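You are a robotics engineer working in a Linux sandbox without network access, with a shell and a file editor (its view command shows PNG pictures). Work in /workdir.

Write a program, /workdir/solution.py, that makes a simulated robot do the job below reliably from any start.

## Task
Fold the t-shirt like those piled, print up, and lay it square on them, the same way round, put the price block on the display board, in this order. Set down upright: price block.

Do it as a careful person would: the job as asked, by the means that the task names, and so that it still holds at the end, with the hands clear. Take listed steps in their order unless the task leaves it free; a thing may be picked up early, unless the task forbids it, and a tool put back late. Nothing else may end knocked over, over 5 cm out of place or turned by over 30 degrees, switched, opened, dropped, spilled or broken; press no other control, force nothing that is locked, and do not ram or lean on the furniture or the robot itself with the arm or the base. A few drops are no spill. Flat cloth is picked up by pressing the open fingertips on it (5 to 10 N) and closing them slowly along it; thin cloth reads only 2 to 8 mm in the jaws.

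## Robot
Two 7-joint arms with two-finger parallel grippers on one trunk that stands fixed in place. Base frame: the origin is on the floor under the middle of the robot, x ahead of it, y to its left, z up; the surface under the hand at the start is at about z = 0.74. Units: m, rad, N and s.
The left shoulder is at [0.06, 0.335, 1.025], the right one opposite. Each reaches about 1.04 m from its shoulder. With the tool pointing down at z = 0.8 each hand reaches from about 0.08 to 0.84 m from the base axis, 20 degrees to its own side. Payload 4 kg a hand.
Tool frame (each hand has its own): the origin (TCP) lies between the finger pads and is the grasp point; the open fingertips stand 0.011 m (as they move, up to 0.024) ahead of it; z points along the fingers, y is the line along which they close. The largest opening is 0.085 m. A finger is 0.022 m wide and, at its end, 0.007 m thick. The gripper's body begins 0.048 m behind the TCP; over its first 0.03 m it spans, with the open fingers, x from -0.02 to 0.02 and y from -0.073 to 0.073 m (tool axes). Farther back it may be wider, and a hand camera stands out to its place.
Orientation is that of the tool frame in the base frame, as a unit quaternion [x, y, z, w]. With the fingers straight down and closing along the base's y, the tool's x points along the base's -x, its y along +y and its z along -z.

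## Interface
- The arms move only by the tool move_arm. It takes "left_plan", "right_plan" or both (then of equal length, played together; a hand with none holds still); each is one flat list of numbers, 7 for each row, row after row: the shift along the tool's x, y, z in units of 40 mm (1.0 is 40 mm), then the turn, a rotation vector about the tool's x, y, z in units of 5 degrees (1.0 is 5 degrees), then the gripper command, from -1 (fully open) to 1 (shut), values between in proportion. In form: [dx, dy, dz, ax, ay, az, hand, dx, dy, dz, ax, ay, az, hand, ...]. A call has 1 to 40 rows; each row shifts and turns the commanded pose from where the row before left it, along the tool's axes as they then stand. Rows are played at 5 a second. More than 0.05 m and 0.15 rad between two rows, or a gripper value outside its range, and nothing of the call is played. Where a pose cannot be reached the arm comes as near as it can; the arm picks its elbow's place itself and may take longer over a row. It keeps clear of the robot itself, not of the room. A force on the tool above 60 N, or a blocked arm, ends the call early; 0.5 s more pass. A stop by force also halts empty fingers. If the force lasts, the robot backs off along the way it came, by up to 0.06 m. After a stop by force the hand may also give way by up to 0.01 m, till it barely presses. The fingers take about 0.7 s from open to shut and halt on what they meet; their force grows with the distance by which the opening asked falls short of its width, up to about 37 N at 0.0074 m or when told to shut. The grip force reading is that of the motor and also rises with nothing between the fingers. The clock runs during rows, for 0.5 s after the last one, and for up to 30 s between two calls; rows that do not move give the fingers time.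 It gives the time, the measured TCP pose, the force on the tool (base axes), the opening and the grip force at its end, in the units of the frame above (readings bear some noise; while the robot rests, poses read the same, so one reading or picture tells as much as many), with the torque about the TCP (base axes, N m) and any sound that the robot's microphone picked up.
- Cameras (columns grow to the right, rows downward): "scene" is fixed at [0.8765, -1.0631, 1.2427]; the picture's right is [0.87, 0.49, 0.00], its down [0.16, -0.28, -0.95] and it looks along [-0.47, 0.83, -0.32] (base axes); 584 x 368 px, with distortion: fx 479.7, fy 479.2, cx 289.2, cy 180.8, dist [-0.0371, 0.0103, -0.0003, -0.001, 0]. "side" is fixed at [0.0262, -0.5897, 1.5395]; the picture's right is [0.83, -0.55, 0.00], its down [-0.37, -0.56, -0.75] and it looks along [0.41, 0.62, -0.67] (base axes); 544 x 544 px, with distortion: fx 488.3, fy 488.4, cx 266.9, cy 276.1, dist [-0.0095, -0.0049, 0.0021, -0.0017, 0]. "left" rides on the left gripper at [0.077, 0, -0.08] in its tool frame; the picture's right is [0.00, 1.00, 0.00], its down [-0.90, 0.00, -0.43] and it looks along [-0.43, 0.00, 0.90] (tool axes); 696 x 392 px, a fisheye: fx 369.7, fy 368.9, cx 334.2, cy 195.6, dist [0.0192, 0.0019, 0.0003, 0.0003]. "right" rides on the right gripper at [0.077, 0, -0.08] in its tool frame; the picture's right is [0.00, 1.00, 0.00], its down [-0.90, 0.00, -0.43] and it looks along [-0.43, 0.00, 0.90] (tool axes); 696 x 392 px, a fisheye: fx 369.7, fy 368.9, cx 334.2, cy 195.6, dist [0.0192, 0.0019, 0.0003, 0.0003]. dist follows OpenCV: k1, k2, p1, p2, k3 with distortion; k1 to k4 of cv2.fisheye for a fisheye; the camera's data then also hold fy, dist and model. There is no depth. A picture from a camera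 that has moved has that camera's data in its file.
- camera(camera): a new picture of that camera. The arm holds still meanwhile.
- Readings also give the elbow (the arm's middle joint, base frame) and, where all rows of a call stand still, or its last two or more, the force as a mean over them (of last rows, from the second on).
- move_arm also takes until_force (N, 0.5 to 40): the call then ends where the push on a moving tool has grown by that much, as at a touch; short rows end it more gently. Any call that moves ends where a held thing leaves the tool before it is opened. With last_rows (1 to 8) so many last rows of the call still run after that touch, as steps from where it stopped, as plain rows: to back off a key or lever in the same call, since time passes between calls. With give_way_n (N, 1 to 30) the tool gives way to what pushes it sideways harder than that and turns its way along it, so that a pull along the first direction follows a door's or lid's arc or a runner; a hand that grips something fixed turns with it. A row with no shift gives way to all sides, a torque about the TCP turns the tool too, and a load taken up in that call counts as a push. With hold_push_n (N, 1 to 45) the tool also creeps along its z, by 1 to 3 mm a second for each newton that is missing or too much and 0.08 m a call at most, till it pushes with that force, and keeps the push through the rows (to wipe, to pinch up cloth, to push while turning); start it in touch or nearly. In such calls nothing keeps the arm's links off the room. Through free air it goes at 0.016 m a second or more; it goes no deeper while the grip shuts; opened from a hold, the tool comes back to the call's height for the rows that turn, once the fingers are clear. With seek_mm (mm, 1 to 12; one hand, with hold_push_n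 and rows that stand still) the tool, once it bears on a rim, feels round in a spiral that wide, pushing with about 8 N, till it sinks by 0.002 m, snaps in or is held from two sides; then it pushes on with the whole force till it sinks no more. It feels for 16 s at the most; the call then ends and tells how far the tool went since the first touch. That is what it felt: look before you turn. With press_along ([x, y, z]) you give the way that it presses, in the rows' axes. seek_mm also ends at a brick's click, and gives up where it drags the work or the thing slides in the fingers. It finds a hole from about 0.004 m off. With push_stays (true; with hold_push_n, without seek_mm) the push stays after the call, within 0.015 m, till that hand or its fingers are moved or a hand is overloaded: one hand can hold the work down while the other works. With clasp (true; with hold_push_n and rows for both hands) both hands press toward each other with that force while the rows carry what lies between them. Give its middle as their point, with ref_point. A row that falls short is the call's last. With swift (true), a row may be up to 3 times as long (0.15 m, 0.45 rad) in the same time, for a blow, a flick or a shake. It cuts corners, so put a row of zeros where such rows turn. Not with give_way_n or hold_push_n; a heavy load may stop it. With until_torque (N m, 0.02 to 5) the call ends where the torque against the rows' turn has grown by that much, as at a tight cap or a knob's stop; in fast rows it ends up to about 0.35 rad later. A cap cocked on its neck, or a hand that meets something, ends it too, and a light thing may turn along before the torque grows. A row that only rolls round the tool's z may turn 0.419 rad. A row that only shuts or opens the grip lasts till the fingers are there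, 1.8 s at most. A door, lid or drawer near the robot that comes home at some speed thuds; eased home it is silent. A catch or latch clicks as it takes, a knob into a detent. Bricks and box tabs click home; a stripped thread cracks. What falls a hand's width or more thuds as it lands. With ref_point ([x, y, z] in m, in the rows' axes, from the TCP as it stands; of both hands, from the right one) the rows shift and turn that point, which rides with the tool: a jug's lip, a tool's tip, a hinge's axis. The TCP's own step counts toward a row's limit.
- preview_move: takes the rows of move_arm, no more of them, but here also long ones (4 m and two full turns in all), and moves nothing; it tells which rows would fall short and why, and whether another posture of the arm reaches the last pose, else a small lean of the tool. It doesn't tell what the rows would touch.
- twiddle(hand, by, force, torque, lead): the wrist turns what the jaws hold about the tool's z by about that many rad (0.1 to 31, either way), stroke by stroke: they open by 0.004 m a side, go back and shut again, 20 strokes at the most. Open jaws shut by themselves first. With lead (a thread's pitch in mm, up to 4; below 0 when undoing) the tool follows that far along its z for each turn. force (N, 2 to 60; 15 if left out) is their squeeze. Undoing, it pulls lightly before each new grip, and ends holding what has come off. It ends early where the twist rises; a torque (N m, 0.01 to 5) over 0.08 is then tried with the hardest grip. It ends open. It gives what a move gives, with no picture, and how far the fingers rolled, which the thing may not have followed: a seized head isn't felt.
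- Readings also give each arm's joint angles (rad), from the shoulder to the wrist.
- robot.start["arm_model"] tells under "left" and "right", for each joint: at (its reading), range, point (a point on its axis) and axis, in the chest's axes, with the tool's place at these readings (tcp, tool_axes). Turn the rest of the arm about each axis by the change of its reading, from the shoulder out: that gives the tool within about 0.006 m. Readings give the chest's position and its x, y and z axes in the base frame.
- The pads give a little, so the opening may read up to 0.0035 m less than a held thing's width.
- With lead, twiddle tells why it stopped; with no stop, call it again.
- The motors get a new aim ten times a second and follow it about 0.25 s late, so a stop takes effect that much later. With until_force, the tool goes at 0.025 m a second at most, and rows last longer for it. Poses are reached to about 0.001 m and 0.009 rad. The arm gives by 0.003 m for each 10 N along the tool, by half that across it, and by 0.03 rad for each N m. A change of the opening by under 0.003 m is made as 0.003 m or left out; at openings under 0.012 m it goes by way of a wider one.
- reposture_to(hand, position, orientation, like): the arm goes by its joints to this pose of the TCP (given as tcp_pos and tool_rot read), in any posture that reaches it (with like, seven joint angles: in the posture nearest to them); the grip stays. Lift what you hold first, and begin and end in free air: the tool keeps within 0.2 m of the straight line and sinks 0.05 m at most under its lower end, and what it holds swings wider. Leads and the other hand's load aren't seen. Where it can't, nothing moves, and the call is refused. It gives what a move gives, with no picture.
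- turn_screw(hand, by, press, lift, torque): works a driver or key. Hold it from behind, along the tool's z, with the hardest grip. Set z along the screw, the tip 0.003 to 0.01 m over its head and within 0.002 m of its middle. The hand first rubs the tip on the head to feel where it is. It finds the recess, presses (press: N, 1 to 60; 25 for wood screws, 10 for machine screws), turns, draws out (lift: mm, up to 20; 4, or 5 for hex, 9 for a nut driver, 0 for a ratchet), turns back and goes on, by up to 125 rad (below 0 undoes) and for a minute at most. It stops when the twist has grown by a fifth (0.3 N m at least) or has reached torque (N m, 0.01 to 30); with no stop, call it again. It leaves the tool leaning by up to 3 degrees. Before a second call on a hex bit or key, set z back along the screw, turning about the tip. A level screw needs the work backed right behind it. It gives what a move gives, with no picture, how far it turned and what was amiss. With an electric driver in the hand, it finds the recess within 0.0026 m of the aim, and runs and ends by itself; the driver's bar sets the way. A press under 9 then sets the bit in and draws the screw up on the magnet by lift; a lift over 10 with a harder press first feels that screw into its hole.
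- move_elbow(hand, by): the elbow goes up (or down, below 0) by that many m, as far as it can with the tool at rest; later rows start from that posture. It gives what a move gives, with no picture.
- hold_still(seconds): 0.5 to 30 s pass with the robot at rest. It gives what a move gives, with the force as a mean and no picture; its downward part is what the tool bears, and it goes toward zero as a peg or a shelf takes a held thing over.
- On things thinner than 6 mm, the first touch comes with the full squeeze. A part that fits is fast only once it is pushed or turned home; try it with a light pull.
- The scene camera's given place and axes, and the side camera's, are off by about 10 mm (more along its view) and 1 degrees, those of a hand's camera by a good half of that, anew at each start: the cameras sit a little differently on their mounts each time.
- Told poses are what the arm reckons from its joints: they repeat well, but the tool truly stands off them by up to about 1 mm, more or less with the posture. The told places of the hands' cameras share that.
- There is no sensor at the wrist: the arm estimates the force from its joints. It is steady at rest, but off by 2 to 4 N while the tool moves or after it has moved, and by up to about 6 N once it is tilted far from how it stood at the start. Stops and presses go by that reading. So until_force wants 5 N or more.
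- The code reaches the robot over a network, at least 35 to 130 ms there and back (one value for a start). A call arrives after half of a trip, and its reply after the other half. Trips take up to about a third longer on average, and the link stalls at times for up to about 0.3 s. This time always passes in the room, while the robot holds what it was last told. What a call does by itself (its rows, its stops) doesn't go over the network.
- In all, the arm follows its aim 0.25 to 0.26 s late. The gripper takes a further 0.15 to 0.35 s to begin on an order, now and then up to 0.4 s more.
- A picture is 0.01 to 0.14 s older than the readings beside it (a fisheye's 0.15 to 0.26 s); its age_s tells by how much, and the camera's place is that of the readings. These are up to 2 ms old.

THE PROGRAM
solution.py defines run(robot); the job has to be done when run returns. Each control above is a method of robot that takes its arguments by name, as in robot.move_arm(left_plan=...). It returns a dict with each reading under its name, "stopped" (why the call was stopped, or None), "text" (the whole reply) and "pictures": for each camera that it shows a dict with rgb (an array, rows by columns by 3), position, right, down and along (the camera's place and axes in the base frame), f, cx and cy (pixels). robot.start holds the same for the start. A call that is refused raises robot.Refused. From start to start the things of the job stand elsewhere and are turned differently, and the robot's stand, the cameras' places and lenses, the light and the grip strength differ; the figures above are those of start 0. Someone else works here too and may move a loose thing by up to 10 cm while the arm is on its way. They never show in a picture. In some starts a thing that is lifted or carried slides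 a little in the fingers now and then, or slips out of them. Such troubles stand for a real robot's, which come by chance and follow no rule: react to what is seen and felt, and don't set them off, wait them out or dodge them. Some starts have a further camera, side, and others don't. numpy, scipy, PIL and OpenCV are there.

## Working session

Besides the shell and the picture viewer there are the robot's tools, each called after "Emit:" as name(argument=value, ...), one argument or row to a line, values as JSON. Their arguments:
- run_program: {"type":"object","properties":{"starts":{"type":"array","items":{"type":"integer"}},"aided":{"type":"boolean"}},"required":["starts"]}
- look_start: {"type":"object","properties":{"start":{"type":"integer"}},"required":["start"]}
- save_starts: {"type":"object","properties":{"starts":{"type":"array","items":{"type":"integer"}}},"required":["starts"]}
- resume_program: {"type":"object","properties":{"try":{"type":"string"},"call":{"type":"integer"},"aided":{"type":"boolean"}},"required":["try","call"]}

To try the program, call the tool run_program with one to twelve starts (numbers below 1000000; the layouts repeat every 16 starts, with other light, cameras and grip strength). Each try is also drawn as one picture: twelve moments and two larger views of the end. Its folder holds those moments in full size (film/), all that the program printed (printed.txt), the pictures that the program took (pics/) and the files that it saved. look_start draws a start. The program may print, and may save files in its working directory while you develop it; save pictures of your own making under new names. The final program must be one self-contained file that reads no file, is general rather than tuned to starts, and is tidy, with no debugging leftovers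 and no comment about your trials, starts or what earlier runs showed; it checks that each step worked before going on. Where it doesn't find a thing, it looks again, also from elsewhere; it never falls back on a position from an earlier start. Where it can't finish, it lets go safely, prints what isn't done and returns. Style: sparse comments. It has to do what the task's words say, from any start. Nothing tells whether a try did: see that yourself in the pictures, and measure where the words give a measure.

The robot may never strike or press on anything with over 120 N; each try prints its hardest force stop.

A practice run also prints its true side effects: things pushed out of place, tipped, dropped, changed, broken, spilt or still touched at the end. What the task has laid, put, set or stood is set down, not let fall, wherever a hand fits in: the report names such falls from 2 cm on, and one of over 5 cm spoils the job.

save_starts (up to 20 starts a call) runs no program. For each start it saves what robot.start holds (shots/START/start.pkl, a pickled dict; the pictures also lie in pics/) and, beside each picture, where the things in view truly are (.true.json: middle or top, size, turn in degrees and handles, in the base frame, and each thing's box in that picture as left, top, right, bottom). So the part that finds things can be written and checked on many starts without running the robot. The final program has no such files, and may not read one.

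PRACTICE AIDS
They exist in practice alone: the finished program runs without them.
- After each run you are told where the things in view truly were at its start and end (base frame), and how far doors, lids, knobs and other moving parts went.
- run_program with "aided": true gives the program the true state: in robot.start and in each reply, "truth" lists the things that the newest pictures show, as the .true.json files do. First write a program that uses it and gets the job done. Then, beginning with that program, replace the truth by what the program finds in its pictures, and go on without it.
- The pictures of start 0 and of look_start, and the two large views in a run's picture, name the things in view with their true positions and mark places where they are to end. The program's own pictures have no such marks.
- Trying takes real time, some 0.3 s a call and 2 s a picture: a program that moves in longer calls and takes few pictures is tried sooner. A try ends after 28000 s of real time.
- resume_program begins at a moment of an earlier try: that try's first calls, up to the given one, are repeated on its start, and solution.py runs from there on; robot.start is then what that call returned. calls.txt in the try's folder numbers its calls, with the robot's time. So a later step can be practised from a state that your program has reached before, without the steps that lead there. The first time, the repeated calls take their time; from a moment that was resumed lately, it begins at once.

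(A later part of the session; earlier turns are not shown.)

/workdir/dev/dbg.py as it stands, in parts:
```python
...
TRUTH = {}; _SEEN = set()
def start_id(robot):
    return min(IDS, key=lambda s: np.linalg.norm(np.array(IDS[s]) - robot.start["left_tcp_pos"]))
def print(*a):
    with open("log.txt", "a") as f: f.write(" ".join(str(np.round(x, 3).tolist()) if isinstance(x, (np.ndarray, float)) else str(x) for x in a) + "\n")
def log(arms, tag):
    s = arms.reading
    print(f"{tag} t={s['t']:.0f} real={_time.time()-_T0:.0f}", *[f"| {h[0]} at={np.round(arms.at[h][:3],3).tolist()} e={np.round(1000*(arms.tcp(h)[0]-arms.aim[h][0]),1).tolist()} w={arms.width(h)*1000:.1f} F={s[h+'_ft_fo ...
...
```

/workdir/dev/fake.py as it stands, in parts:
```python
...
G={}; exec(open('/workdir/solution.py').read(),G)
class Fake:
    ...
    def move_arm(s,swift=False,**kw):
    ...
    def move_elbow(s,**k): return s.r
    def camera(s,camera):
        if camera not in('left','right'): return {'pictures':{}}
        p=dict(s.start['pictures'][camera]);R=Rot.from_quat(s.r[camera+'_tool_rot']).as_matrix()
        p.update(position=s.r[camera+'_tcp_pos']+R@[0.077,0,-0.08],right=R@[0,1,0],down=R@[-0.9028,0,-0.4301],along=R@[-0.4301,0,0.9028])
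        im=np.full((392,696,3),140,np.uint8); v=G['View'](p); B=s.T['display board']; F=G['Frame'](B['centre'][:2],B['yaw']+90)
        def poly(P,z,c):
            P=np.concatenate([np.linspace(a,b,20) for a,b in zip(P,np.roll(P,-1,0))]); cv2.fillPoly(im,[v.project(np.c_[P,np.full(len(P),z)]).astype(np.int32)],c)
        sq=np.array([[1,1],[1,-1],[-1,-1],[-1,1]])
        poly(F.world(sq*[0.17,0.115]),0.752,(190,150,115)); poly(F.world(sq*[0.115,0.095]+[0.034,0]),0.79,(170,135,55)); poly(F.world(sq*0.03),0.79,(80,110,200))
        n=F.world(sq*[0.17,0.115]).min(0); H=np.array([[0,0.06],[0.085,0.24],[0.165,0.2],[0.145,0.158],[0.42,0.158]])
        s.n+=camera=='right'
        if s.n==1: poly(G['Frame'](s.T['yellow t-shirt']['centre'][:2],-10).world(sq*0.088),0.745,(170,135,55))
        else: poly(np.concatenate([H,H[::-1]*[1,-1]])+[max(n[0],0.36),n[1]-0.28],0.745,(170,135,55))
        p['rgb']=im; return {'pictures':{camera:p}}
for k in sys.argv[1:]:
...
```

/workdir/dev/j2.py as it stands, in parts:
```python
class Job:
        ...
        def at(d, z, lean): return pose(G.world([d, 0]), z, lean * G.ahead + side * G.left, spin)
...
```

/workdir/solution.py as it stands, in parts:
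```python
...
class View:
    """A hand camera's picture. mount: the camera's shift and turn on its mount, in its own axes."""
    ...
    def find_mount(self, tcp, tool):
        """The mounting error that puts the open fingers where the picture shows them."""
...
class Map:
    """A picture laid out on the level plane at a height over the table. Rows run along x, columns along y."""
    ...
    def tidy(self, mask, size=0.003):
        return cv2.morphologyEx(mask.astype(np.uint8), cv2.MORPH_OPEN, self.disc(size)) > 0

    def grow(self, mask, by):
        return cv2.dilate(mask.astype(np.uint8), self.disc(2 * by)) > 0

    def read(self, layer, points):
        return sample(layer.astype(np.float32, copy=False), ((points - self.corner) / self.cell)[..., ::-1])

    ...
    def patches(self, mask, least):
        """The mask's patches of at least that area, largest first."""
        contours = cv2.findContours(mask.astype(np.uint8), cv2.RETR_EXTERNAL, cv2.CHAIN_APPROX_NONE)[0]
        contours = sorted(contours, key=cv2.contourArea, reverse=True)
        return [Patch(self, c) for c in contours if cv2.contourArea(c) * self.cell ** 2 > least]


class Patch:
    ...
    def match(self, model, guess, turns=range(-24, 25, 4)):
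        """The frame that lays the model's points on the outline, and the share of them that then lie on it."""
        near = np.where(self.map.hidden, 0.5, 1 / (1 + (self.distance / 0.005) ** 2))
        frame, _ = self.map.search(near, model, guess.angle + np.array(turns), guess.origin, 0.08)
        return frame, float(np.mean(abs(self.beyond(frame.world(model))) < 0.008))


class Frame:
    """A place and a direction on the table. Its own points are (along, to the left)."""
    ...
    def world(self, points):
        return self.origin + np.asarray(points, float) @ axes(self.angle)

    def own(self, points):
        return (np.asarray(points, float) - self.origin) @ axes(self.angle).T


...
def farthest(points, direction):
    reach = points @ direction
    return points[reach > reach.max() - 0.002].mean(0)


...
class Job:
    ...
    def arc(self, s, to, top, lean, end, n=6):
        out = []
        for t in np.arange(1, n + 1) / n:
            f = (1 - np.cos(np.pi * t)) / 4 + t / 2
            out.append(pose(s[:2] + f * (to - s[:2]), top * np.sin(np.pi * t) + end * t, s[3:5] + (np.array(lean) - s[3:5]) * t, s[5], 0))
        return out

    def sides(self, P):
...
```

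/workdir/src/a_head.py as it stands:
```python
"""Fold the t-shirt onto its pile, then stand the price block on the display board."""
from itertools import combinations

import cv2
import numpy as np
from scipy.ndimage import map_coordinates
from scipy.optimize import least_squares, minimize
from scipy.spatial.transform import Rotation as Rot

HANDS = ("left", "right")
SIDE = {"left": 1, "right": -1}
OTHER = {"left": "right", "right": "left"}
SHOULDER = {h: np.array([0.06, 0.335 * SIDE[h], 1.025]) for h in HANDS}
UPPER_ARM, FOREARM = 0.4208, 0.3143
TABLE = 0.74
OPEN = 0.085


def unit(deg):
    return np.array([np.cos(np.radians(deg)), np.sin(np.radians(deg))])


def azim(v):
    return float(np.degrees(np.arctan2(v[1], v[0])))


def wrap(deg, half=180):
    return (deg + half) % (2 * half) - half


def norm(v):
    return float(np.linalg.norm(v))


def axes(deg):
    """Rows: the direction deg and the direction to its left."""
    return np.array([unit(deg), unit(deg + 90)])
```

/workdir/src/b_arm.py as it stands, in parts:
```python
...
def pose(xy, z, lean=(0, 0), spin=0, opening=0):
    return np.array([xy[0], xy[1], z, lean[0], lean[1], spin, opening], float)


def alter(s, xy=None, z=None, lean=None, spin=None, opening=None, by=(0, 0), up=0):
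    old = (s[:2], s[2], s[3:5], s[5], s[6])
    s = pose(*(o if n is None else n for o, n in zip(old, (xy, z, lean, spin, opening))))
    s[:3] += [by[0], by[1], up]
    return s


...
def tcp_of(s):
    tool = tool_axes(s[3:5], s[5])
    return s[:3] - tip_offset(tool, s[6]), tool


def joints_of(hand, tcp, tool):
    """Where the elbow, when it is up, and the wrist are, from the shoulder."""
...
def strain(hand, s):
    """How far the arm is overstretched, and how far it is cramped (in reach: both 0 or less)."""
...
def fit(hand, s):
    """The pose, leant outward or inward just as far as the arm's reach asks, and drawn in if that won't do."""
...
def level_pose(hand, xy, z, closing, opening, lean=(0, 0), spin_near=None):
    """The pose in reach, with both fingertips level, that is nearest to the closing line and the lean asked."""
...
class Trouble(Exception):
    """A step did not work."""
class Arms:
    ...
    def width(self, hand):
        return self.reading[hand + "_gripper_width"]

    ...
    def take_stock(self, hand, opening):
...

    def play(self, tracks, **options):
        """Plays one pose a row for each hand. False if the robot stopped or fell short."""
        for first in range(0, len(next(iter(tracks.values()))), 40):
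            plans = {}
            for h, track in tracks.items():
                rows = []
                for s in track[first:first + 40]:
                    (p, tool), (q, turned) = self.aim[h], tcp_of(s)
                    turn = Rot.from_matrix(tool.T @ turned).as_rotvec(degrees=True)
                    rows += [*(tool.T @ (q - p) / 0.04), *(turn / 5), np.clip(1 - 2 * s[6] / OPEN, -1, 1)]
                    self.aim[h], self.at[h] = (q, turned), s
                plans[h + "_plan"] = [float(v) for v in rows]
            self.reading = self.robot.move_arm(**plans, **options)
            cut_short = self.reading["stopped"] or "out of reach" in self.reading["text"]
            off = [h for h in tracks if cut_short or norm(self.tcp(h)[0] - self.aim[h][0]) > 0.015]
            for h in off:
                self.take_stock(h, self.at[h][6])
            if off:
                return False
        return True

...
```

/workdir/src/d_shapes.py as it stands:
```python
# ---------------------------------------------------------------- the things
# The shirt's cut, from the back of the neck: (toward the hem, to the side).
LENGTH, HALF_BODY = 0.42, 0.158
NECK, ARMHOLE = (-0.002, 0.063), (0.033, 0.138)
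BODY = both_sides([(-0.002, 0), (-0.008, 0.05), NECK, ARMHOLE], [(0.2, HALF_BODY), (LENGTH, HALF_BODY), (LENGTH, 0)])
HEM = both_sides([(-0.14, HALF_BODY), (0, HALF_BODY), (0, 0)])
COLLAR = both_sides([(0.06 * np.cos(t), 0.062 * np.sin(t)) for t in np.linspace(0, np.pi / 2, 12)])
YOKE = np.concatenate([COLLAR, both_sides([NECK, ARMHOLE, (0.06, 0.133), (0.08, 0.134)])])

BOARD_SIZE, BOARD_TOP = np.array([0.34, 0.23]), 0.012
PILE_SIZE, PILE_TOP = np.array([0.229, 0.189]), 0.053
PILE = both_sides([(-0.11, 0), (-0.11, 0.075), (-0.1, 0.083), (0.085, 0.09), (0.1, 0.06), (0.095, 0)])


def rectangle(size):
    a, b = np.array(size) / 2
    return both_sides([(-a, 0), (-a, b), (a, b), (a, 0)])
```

View /tmp/m1.jpg

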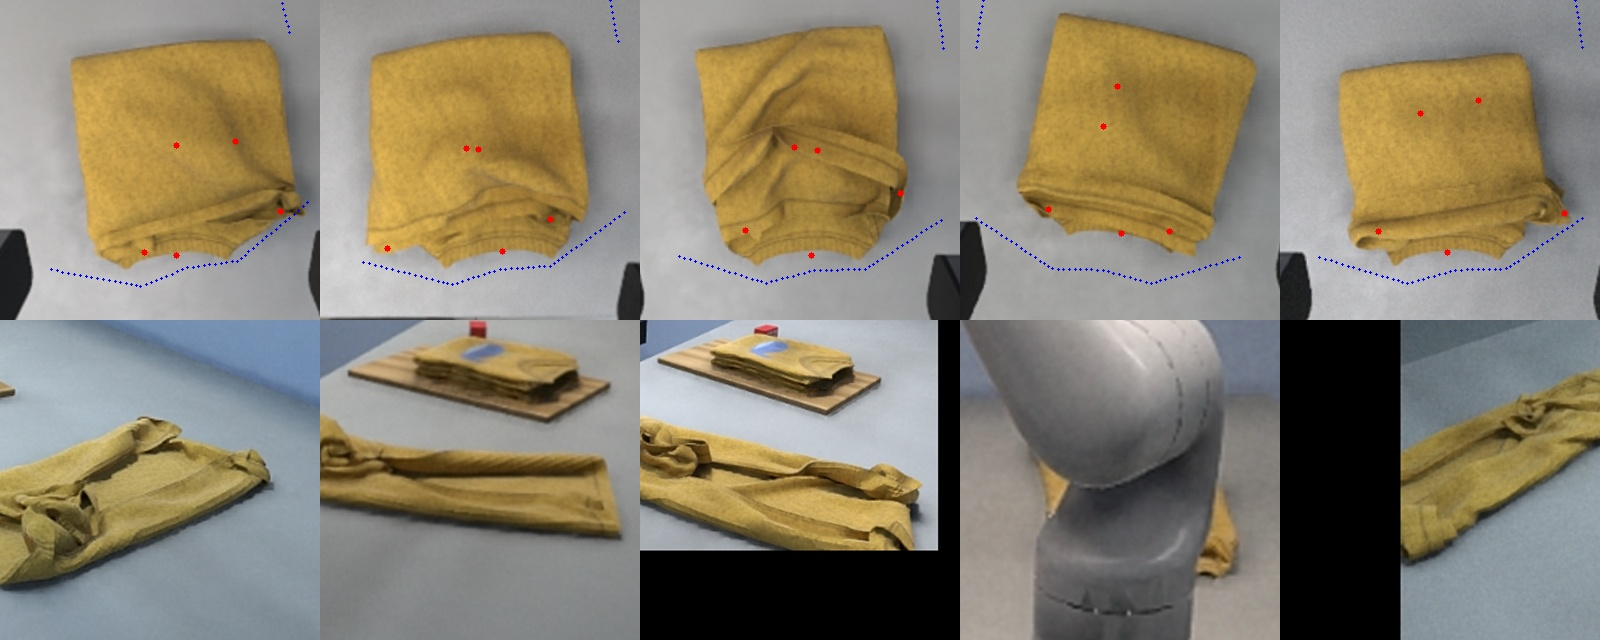

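```bash
cd /workdir && python3 - <<'E'
s=open('src/b_arm.py').read()
a=s.index('    def play('); 
s=s[:a]+'''    def holds(self, hand):
        return self.width(hand) > 0.001

    def play(self, tracks, **options):
        """Plays one pose a row for each hand. False if the robot stopped or fell short."""
        for first in range(0, len(next(iter(tracks.values()))), 40):
            plans = {}
            for h, track in tracks.items():
                rows = []
                for s in track[first:first + 40]:
                    (p, tool), (q, turned) = self.aim[h], tcp_of(s)
                    turn = Rot.from_matrix(tool.T @ turned).as_rotvec(degrees=True)
                    rows += [*(tool.T @ (q - p) / 0.04), *(turn / 5), np.clip(1 - 2 * s[6] / OPEN, -1, 1)]
                    self.aim[h], self.at[h] = (q, turned), s
                plans[h + "_plan"] = [float(v) for v in rows]
            self.reading = self.robot.move_arm(**plans, **options)
            cut_short = self.reading["stopped"] or "out of reach" in self.reading["text"]
            if cut_short or any(norm(self.tcp(h)[0] - self.aim[h][0]) > 0.02 for h in tracks):
                for h, track in tracks.items():
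                    self.take_stock(h, min((s[6] for s in track), key=lambda o: abs(o - self.width(h))))
                return False
        return True

    def rows(self, ways, step, limit):
        tracks = {h: [self.at[h]] for h in ways}
        for k in range(max(len(way) for way in ways.values())):
            ends = {h: (tracks[h][-1], fit(h, way[min(k, len(way) - 1)])) for h, way in ways.items()}
            n = 1 + int(max(max(norm(b[:3] - a[:3]) / step, norm(b[3:6] - a[3:6]) / (8 * limit)) for a, b in ends.values()))
            for n in range(n, n + 60):
                legs = {h: [a + (b - a) * t for t in np.linspace(0, 1, n + 1)] for h, (a, b) in ends.items()}
                for h, leg in legs.items():
                    slack = leg[0] - fit(h, leg[0])
                    legs[h] = [fit(h, s) + slack * (1 - i / n) for i, s in enumerate(leg)]
                frames = [[tcp_of(s) for s in leg] for leg in legs.values()]
                if all(norm(p - q) < 0.05 * limit and Rot.from_matrix(a.T @ b).magnitude() < 0.15 * limit
                       for leg in frames for (p, a), (q, b) in zip(leg, leg[1:])):
                    break
            for h in ways:
                tracks[h] += legs[h][1:]
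        return {h: track[1:] for h, track in tracks.items()}

    def go(self, ways, step=0.045, **options):
        """ways: for each hand its poses in turn. step: metres a row."""
        for _ in range(4):
            tracks = self.rows(ways, step, 2.4 if options.get("swift") else 0.98)
            if self.play(tracks, **options):
                return
            if "out of reach" not in self.reading["text"]:
                break
            done = sum(np.linalg.norm((np.array(t) - self.at[h])[:, :3], axis=1) for h, t in tracks.items()).argmin()
            ways = {h: track[done:] for h, track in tracks.items()}
            self.raise_elbows(0.01)
        raise Trouble(self.reading["stopped"] or "a hand did not get there")

    def hurry(self, ways):
        self.go(ways, 0.08, swift=True)

    def together(self, *stops, step=0.045):
        """Each stop gives a pose for each hand."""
        self.go({h: [stop[h] for stop in stops] for h in stops[0]}, step)

    def feel(self, hand, s, force):
        """Moves toward the pose till something is touched. False if nothing was."""
        return not self.play(self.rows({hand: [s]}, 0.003, 0.98), until_force=force)

    def raise_elbows(self, allowed=0.04):
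        for h in HANDS:
            sag = SHOULDER[h][2] + joints_of(h, *self.aim[h])[0][2] - self.reading[h + "_elbow"][2]
            if sag > allowed:
                with suppress(self.robot.Refused):
                    self.reading = self.robot.move_elbow(hand=h, by=float(min(sag - 0.003, 0.2)))

    def untwist(self):
        """Brings an arm that has wound itself up back to the plain posture."""
        for h in HANDS:
            q = self.reading[h + "_joint angles"]
            if min(q[1], q[5]) < 0 or max(abs(q[0]), abs(q[2]), abs(q[4])) > 1.5:
                tcp, tool = self.aim[h]
                with suppress(self.robot.Refused):
                    self.reading = self.robot.reposture_to(
                        hand=h, position=tcp.tolist(), orientation=Rot.from_matrix(tool).as_quat().tolist(),
                        like=[0, 0.6, -0.4, 1.6, 0.25, 1.0, 0])
                    self.take_stock(h, self.at[h][6])


'''
open('src/b_arm.py','w').write(s)
s=open('src/a_head.py').read()
s=s.replace('from itertools','from contextlib import suppress\nfrom itertools')
open('src/a_head.py','w').write(s)
s=open('src/d_shapes.py').read()
s=s.replace('''

def rectangle(size):''','''BLOCK = np.array([0.03, 0.056, 0.036])


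def rectangle(size):''').rstrip()+'''


def fit_box(patch, size):
    """The frame of the box whose top lies in the map's plane and that shows as the patch, and the misfit."""
    eye = patch.map.view.origin
    over = eye[2] - TABLE - patch.map.height
    ways = np.array([unit(a) for a in range(0, 360, 10)]).T
    seen = (patch.outline @ ways).max(0)
    corners = size[:2] / 2 * np.array([[1, 1], [1, -1], [-1, 1], [-1, -1]])

    def misfit(x):
        top = Frame(x[:2], np.degrees(x[2])).world(corners)
        foot = eye[:2] + (top - eye[:2]) * over / (over + size[2])
        return 1000 * ((np.concatenate([top, foot]) @ ways).max(0) - seen)

    best = min((least_squares(misfit, [*patch.middle, turn]) for turn in (-1, -0.3, 0.3, 1)), key=lambda f: f.cost)
    return Frame(best.x[:2], wrap(np.degrees(best.x[2]), 90)), float(np.sqrt(np.mean(best.fun ** 2))) / 1000


'''
open('src/d_shapes.py','w').write(s)
E
cat > src/e_job.py <<'E'
# ---------------------------------------------------------------- the job

def looking_down(xy, height):
    """The pose that has the camera straight over the place."""
    return pose(np.array(xy) - [0.031, 0], height - 0.115, (25, 0), 0, OPEN)


def swing(s, to, top, end, lean):
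    """The poses that carry a pinched edge over in an arc."""
    return [alter(s, by=((1 - np.cos(np.pi * t)) / 4 + t / 2) * (to - s[:2]), z=top * np.sin(np.pi * t) + end * t,
                  lean=s[3:5] + (lean - s[3:5]) * t, opening=0) for t in np.arange(1, 7) / 6]


def facing(frame, hand, place, z, forward=0, inward=25, spin=90):
    """The pose of one of two hands that hold an edge between them."""
    lean = forward * frame.ahead - SIDE[hand] * inward * frame.left
    return pose(frame.world(place), z, lean, frame.angle - SIDE[hand] * spin)


class Job:
    def __init__(self, robot):
        self.robot = robot
        self.arms = Arms(robot)
        self.mount = {h: View(robot.start["pictures"][h]).find_mount(*self.arms.tcp(h)) for h in HANDS}

    def view(self, hand):
        return View(self.robot.camera(camera=hand)["pictures"][hand], self.mount[hand])

    def parked(self, hand):
        return pose(self.bench.origin + [0.12, SIDE[hand] * 0.46], 0.22, (0, -10 * SIDE[hand]), 0, 0.035)

    def look(self, hand, xy, height):
        self.arms.hurry({hand: [looking_down(xy, height)] * 2, OTHER[hand]: [self.parked(OTHER[hand])]})
        self.arms.untwist()
        view = self.view(hand)
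        self.arms.raise_elbows()
        return view

    def see_shirt(self, along, height=0.52, level=0.005):
        middle = self.bench.world([along, 0])
        chart = Map(self.look("right", middle, height), middle, 0.45, level)
        free = (abs(self.board.own(chart.xy)) > BOARD_SIZE / 2 + 0.012).any(-1) & (chart.xy[..., 1] < self.board.origin[1])
        found = chart.patches((chart.cloth | chart.print & chart.grow(chart.cloth, 0.03)) & free, 0.01)
        if not found:
            raise Trouble("the t-shirt is not to be seen")
        return found[0]

    def see_pile(self, view, near):
        chart = Map(view, near, 0.3, BOARD_TOP)
        patch = chart.patches(chart.tidy(chart.warmth > 0.2) & ~chart.hidden, 0.03)[0]
        self.board, q = patch.match(rectangle(BOARD_SIZE), Frame(patch.middle, 0))
        chart = Map(view, near, 0.2, PILE_TOP - 0.005)
        patch = chart.patches(chart.tidy(chart.cloth & (chart.warmth > 0.52), 0.01), 0.02)[0]
        self.pile, q2 = patch.match(PILE, Frame(patch.middle, self.board.angle))
        print("board", self.board.origin, self.board.angle, q, "pile", self.pile.origin, self.pile.angle, q2)

    def survey(self):
        start = self.robot.start["pictures"]
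        a = self.arms
        chart = Map(View(start["left"], self.mount["left"]), a.at["left"][:2] + [0.1, 0.05], 0.4, 0.03, 0.003)
        pile = max(chart.patches(chart.cloth & (chart.warmth > 0.52), 0.01), key=lambda p: (p.mask & chart.print).sum()).middle
        chart = Map(View(start["right"], self.mount["right"]), a.at["right"][:2] + [0.1, -0.1], 0.4, 0.03, 0.003)
        heap = max(chart.patches(chart.cloth, 0.005), key=lambda p: p.area * (norm(p.middle - pile) > 0.3)).middle
        a.hurry({"left": [looking_down(pile - [0.06, 0], 0.42)] * 2, "right": [looking_down(heap, 0.34)] * 2})
        self.see_pile(self.view("left"), pile)
        near = self.board.world(rectangle(BOARD_SIZE)).min(0)
        y = min(near[1] - 0.3, max(0, heap[1] + 0.15))
        turn = np.clip(-45 * y, -8, 13)
        self.bench = Frame([max(near[0] - 0.005, 0.39), y - 0.15 * unit(turn)[1]], turn)
        print("bench", self.bench.origin, self.bench.angle)
        return heap

    def approach(self, spots):
        self.arms.hurry({h: [alter(spots[h], up=0.1) if h in spots else self.parked(h)] for h in HANDS})

    def pinch(self, spots, inside):
        """Pinches up the cloth at the poses; after a miss, a little farther toward the place inside."""
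        a = self.arms
        a.raise_elbows()
        for _ in range(3):
            a.go({h: [alter(s, up=0.04), alter(s, up=0.012), s, s] + [alter(s, opening=0)] * 2 for h, s in spots.items()})
            log(a, "pinch")
            missed = {h: s for h, s in spots.items() if not a.holds(h)}
            if not missed:
                return
            a.go({h: [alter(a.at[h], up=0.02), alter(s, up=0.04)] for h, s in missed.items()})
            spots = {h: alter(s, by=0.006 * unit(azim(inside - s[:2]))) for h, s in missed.items()}
        raise Trouble("the fingers caught no cloth")

    def carry(self, *stops, step=0.045):
        self.arms.together(*stops, step=step)
        log(self.arms, "carry")
        if not all(self.arms.holds(h) for h in stops[0]):
            raise Trouble("the cloth slipped from the fingers")

    def let_go(self, wipes, opening=0.025):
        """Opens the fingers and wipes the pinched edge flat on the way out."""
        opened = {h: alter(self.arms.at[h], opening=opening) for h in wipes}
        self.arms.go({h: [s, s, alter(s, by=wipes[h], up=0.003), alter(s, by=wipes[h] + 0.02 * unit(azim(wipes[h])), up=0.07)]
                      for h, s in opened.items()})

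    def lay_by_cuffs(self, near):
        a, bench = self.arms, self.bench
        chart = Map(self.look("right", near, 0.34), near, 0.25, 0.004, 0.001)
        heap = chart.patches(chart.cloth, 0.01)[0]
        cuffs = max(combinations(heap.corners(), 2), key=lambda c: norm(c[0][0] - c[1][0]))
        cuffs = dict(zip(HANDS, sorted((Frame(*c[:2]) for c in cuffs), key=lambda c: -c.origin[1])))
        spots = {h: level_pose(h, c.world([0.012, -0.006]), 0, c.angle + 90, 0.03) for h, c in cuffs.items()}
        a.hurry({"right": [alter(spots["right"], z=0.16, by=[0.02, -0.1], opening=OPEN)]})
        a.raise_elbows(0.015)
        a.hurry({"left": [alter(spots["left"], z=0.16, by=[0, 0.15]), alter(spots["left"], z=0.07, by=[0, 0.03])]})
        self.pinch({"left": spots["left"]}, heap.middle)
        self.view("right")
        self.pinch({"right": spots["right"]}, heap.middle)

        def stop(along, z, half=0.225, forward=0):
            return {h: facing(bench, h, [along, SIDE[h] * half], z, forward, 15, 85 if h == "left" else P["rs"]) for h in HANDS}

        self.carry({"left": alter(a.at["left"], z=0.11, by=[0, 0.08]), "right": alter(a.at["right"], z=0.13)},
                   stop(0.22, 0.38, 0.205), stop(0.36, 0.41), stop(0.39, 0.41), stop(0.39, 0.41))
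        self.carry(stop(0.38, 0.36), stop(0.3, 0.28), stop(0.13, 0.1, forward=15), stop(0.04, 0.012, forward=30), step=0.035)
        self.let_go({h: -0.015 * bench.ahead for h in HANDS}, 0.03)

    def lay_by_hem(self, shirt, hem):
        a, bench = self.arms, self.bench
        outline = hem.own(shirt.outline)
        spots = {h: level_pose(h, hem.world(farthest(outline, [1, side]) - [0.01, side * 0.012]), 0, hem.angle + side * 15,
                               0.036, -side * 15 * hem.left, -60 * side) for h, side in SIDE.items()}
        self.approach(spots)
        self.pinch(spots, shirt.middle)
        half = norm(a.at["left"][:2] - a.at["right"][:2]) / 2 + 0.002

        def stop(along, z, forward=0):
            return {h: facing(bench, h, [along, SIDE[h] * half], z, forward, 15, P["hc"]) for h in HANDS}

        self.carry({h: alter(a.at[h], z=0.06, by=-0.015 * hem.ahead) for h in HANDS},
                   stop(0.12, 0.27), stop(0.02, 0.47, 10), stop(-0.06, 0.47, 10))
        a.raise_elbows()
        lay = P["lay"]
        if lay == "back":
            self.carry(stop(0.2, 0.47), stop(0.2, 0.42), stop(0.1, 0.35), stop(-0.07, 0.33, 10), stop(-0.07, 0.45, 10))
        self.robot.camera(camera="scene")
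        if lay == "fast":
            a.go({h: [s[h] for s in (stop(-0.04, 0.41, 10), stop(0.06, 0.3), stop(0.27, 0.1), stop(0.38, 0.04))] for h in HANDS}, 0.115, swift=True)
            self.carry(stop(0.425, 0.006))
        elif lay == "drag":
            self.carry(stop(-0.05, 0.42, 10), stop(0.03, 0.37), stop(0.16, 0.33), stop(0.3, 0.17), stop(0.39, 0.04), stop(0.425, 0.006))
        else:
            self.carry(stop(-0.05, 0.42, 10), stop(0.08, 0.28), stop(0.28, 0.09), stop(0.38, 0.03), stop(0.425, 0.006))
        self.let_go({h: 0.03 * bench.ahead for h in HANDS})

    def fold_side(self, hand, shirt, body):
        side, out = SIDE[hand], SIDE[hand] * body.left
        outline = body.own(shirt.outline) * [1, side]
        corner = farthest(outline, [1, 1]) - [0.022, 0.009]
        band = outline[abs(outline[:, 0] - P["gs"]) < 0.01]
        cuff = np.array([P["gs"], band[:, 1].max() - 0.011])
        print("cuff", cuff, corner)
        helper = OTHER[hand]
        if not P["two"] or max(strain(helper, pose(body.world(cuff * [1, side]), 0))) > 0:
            helper = hand
        moves = []
        for h, spot, closing, line, pull, end in ((hand, corner, 90, P["hl"], 0.004, 0.008), (helper, cuff, 75, 0.097, -P["pull"], 0.014)):
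            s = level_pose(h, body.world(spot * [1, side]), 0, body.angle + side * closing, 0.032, spin_near=0)
            r = spot[1] - line
            moves.append((h, s, swing(s, s[:2] - 2 * r * out + pull * body.ahead, 0.8 * r, end, 35 * out)))
        for group in ([moves] if helper != hand else [moves[:1], moves[1:]]):
            spots = {h: s for h, s, _ in group}
            self.approach(spots)
            self.pinch(spots, shirt.middle)
            self.carry(*({h: way[i] for h, _, way in group} for i in range(6)))
            self.let_go({h: -0.02 * out for h in spots})

    def strip_frame(self, shirt, body):
        """The frame of the chest: from the back of the neck down the middle between the folded sides."""
        outline = body.own(shirt.outline)
        stations = np.arange(0.06, 0.23, 0.02)
        bands = [outline[abs(outline[:, 0] - s) < 0.01, 1] for s in stations]
        slope, offset = np.polyfit(stations, [(b.max() + b.min()) / 2 for b in bands], 1)
        frame = Frame(body.world([0, offset]), body.angle + np.degrees(slope))
        outline = frame.own(shirt.outline)
        top = np.mean([outline[outline[:, 1] * side > 0.02, 0].min() for side in (1, -1)])
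        return Frame(frame.world([top + 0.008, 0]), frame.angle)

    def fold_in_half(self, shirt, body):
        a = self.arms
        outline = body.own(shirt.outline)
        spots = {h: level_pose(h, body.world(farthest(outline, [1, side]) - [0.011, side * 0.018]), 0, body.angle, 0.038,
                               -side * 25 * body.left, -80 * side) for h, side in SIDE.items()}
        self.approach(spots)
        self.pinch(spots, shirt.middle)
        half = norm(a.at["left"][:2] - a.at["right"][:2]) / 2 + 0.002
        extra = {h: body.own(a.at[h][:2])[0] - 0.405 for h in HANDS}
        print("extra", extra, half)

        def stop(along, z, forward=0):
            return {h: facing(body, h, [along + extra[h] * (along - 0.22) / 0.19, SIDE[h] * half], z, forward) for h in HANDS}

        self.carry({h: alter(a.at[h], z=0.05, by=-0.02 * body.ahead) for h in HANDS}, stop(0.33, 0.12), stop(0.22, 0.15))
        a.raise_elbows()
        self.carry(stop(0.12, 0.12, 5), stop(0.055, 0.06, 15), stop(0.035, 0.02, 30))
        self.let_go({h: -0.015 * body.ahead for h in HANDS})

    def lay_on_pile(self, shirt, body):
        a, pile = self.arms, self.pile
        outline = body.own(shirt.outline)
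        print("packet", outline.min(0), outline.max(0))
        far = outline[outline[:, 0] > outline[:, 0].max() - 0.05]
        spots = {}
        for h, side in SIDE.items():
            across = side * ((side * far[:, 1]).max() - 0.02)
            edge = far[abs(far[:, 1] - across) < 0.01, 0].max()
            spots[h] = level_pose(h, body.world([edge - 0.015, across]), 0, body.angle, 0.045, -side * 25 * body.left, -80 * side)
        self.approach(spots)
        self.pinch(spots, shirt.middle)
        grip = {h: body.own(a.at[h][:2]) for h in HANDS}
        hang = (grip["left"][0] + grip["right"][0]) / 2
        print("grip", grip)

        def lifted(along, z):
            return {h: facing(body, h, [along, grip[h][1]], z + grip[h][0] - hang) for h in HANDS}

        def over_pile(along, z, forward):
            longer = {h: (grip[h][0] - hang) * np.array([np.sqrt(max(1 - (z / hang) ** 2, 0)), min(z / hang, 1)]) for h in HANDS}
            return {h: facing(pile, h, [along - longer[h][0], grip[h][1]], PILE_TOP + z + longer[h][1], forward) for h in HANDS}

        self.carry({h: alter(a.at[h], z=0.07, by=-0.02 * body.ahead) for h in HANDS}, lifted(0.12, 0.17), lifted(0.06, 0.24), lifted(0.06, 0.3))
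        a.raise_elbows()
        self.carry(over_pile(0.16, hang + 0.05, 20), over_pile(0.16, hang + 0.025, 20), over_pile(0.16, hang + 0.025, 20))
        self.robot.camera(camera="scene")
        end = 0.008 - hang / 2
        self.carry(over_pile(0.135, hang - 0.005, 20), over_pile(0.06, hang - 0.04, 20), over_pile(-0.02, 0.115, 30),
                   over_pile(end + 0.018, 0.05, 35), over_pile(end, 0.012, 35), step=0.03)
        self.let_go({h: -0.015 * pile.ahead for h in HANDS}, 0.035)
        a.go({h: [alter(a.at[h], z=0.22, by=[0.05, 0.04 * SIDE[h]], lean=(0, -20 * SIDE[h]))] for h in HANDS})

    def see_block(self, view, near, reach=0.2):
        chart = Map(view, near, reach, BLOCK[2], 0.001)
        patch = chart.patches(chart.red, 0.0005)[0]
        if (abs(self.board.own(patch.middle)) < BOARD_SIZE / 2).all():
            chart = Map(view, patch.middle, 0.1, BLOCK[2] + BOARD_TOP, 0.001)
            patch = chart.patches(chart.red, 0.0005)[0]
        block, misfit = fit_box(patch, BLOCK)
        print("block", block.origin, block.angle, misfit * 1000, fit_box(patch, BLOCK[::-1])[1] * 1000, TRUTH.get("price block"))
        return block

    def place_block(self, view):
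        a = self.arms
        block = self.see_block(view, self.board.origin, 0.4)
        goal = Frame(self.board.world([-0.133, 0]), self.board.angle)

        def hand_at(frame, z, lean, opening):
            return pose(frame.origin, z + 0.012, lean * frame.ahead, frame.angle, opening)

        for _ in range(4):
            lean = min((8, 4, 0, -4, -8, 16, 24), key=lambda t: max(0, *(max(strain("left", hand_at(f, 0, t, 0.056))) for f in (block, goal))))
            a.hurry({"left": [hand_at(block, 0.16, lean, OPEN)]})
            a.go({"left": [hand_at(block, 0.07, lean, OPEN)] * 2})
            seen, block = block, self.see_block(self.view("left"), block.origin)
            if norm(seen.origin - block.origin) < 0.015:
                break
        a.go({"left": [hand_at(block, 0.04, lean, OPEN), hand_at(block, 0, lean, OPEN)] + [hand_at(block, 0, lean, 0.044)] * 4}, 0.02)
        log(a, "block")
        a.go({"left": [hand_at(block, 0.03, lean, 0.044), hand_at(goal, 0.03, lean, 0.044)]}, 0.025)
        log(a, "block")
        self.view("left")
        a.feel("left", hand_at(goal, BOARD_TOP - 0.004, lean, 0.044), 6)
        log(a, "block")
        s = alter(a.at["left"], opening=0.078)
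        a.go({"left": [s, s, s, alter(s, up=0.04), alter(s, up=0.15)]}, 0.03)
        self.see_block(self.look("left", self.board.world([-0.06, 0]), 0.36), goal.origin)


def run(robot):
    job = Job(robot)
    job.lay_by_cuffs(job.survey())
    shirt = job.see_shirt(0.14, 0.5)
    hem, q = shirt.match(HEM, Frame(job.bench.world([0.33, 0]), job.bench.angle))
    print("hem", hem.origin, hem.angle, q)
    job.lay_by_hem(shirt, hem)
    shirt = job.see_shirt(0.19)
    body, q = shirt.match(BODY, Frame(job.bench.world([0.03, 0]), job.bench.angle))
    print("flat", body.origin, body.angle, q)
    for h in HANDS[::-1]:
        job.fold_side(h, shirt, body)
        shirt = job.see_shirt(0.19, level=0.008)
    body = job.strip_frame(shirt, body)
    print("strip", body.origin, body.angle)
    job.fold_in_half(shirt, body)
    job.see_pile(job.look("left", job.pile.origin - [0.04, 0], 0.42), job.pile.origin)
    shirt = job.see_shirt(0.13, 0.4, 0.012)
    job.lay_on_pile(shirt, body)
    view = job.look("left", job.pile.origin - [0.04, 0], 0.42)
    robot.camera(camera="scene")
    job.place_block(view)
E
cat > dev/var.py <<'E'

_run0 = run
def run(robot):
    global P
    names = "rs hc lay two gs hl pull".split()
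    P = dict(zip(names, {
        0: (-80, 75, "", 1, 0.12, 0.092, 0.012),
        16: (110, 60, "fast", 0, 0.12, 0.085, 0.015),
        14: (20, 75, "back", 1, 0.11, 0.088, 0.015),
        7: (110, 90, "drag", 1, 0.135, 0.092, 0.008),
        4: (-80, 45, "fast", 1, 0.12, 0.088, 0.008),
        5: (20, 45, "drag", 0, 0.11, 0.082, 0.015),
        8: (110, 75, "back", 1, 0.12, 0.092, 0.005),
        13: (20, 75, "fast", 1, 0.135, 0.088, 0.012),
        9: (-80, 60, "back", 0, 0.135, 0.088, 0.015),
        11: (-80, 75, "drag", 1, 0.11, 0.092, 0.012),
        1: (110, 45, "", 0, 0.12, 0.088, 0.02),
        6: (20, 60, "", 1, 0.12, 0.088, 0.012)}[start_id(robot)]))
    print(P)
    _run0(robot)
E
cat src/*.py dev/var.py dev/dbg.py > solution.py
python3 - <<'E'
s=open('/workdir/dev/fake.py').read()
s=s.replace("        p['rgb']=im;","        K=s.T['price block']; poly(G['Frame'](K['centre'][:2],K['yaw']).world(sq*[0.028,0.015]),0.776,(190,40,40))\n        p['rgb']=im;")
open('/workdir/dev/fake.py','w').write(s)
E
python3 dev/fake.py 0 16 14 4 | grep -E "Error|File|Trouble|^grip|^block \[" | cut -c1-100
```

```text
grip {'left': array([0.3689017 , 0.13295144]), 'right': array([ 0.3611764 , -0.13499169])}
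block [0.396, 0.485] -0.0 5.871 6.404 {'name': 'price block', 'centre': [0.403, 0.467, 0.758], 'size
block [0.401, 0.467] 7.903 2.974 4.139 {'name': 'price block', 'centre': [0.403, 0.467, 0.758], 'siz
block [0.4, 0.469] 6.67 3.14 4.313 {'name': 'price block', 'centre': [0.403, 0.467, 0.758], 'size': 
  File "<string>", line 821, in run
  File "<string>", line 786, in run
  File "<string>", line 766, in run
  File "<string>", line 742, in place_block
  File "<string>", line 710, in see_block
IndexError: list index out of range
grip {'left': array([0.37046484, 0.13642444]), 'right': array([ 0.36668161, -0.13565714])}
block [0.403, 0.484] -0.0 6.065 6.604 {'name': 'price block', 'centre': [0.403, 0.467, 0.758], 'size
block [0.402, 0.465] 6.543 3.389 4.549 {'name': 'price block', 'centre': [0.403, 0.467, 0.758], 'siz
block [0.402, 0.468] 5.854 3.065 4.233 {'name': 'price block', 'centre': [0.403, 0.467, 0.758], 'siz
  File "<string>", line 821, in run
  File "<string>", line 786, in run
  File "<string>", line 766, in run
  File "<string>", line 742, in place_block
  File "<string>", line 710, in see_block
IndexError: list index out of range
grip {'left': array([0.37163017, 0.13427544]), 'right': array([ 0.35757914, -0.13328482])}
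block [0.412, 0.927] 0.0 6.276 6.84 {'name': 'price block', 'centre': [0.414, 0.911, 0.758], 'size':
block [0.414, 0.909] 10.0 2.677 3.896 {'name': 'price block', 'centre': [0.414, 0.911, 0.758], 'size
block [0.414, 0.912] 9.523 2.751 3.995 {'name': 'price block', 'centre': [0.414, 0.911, 0.758], 'siz
block [0.418, 0.912] -80.0 15.078 16.046 {'name': 'price block', 'centre': [0.414, 0.911, 0.758], 's
grip {'left': array([0.371777 , 0.1365208]), 'right': array([ 0.3653777 , -0.13685845])}
block [0.414, 0.309] -10.0 7.569 8.318 {'name': 'price block', 'centre': [0.411, 0.31, 0.758], 'size
block [0.412, 0.307] -0.0 6.094 7.481 {'name': 'price block', 'centre': [0.411, 0.31, 0.758], 'size'
  File "<string>", line 821, in run
  File "<string>", line 786, in run
  File "<string>", line 766, in run
  File "<string>", line 742, in place_block
  File "<string>", line 710, in see_block
IndexError: list index out of range
```

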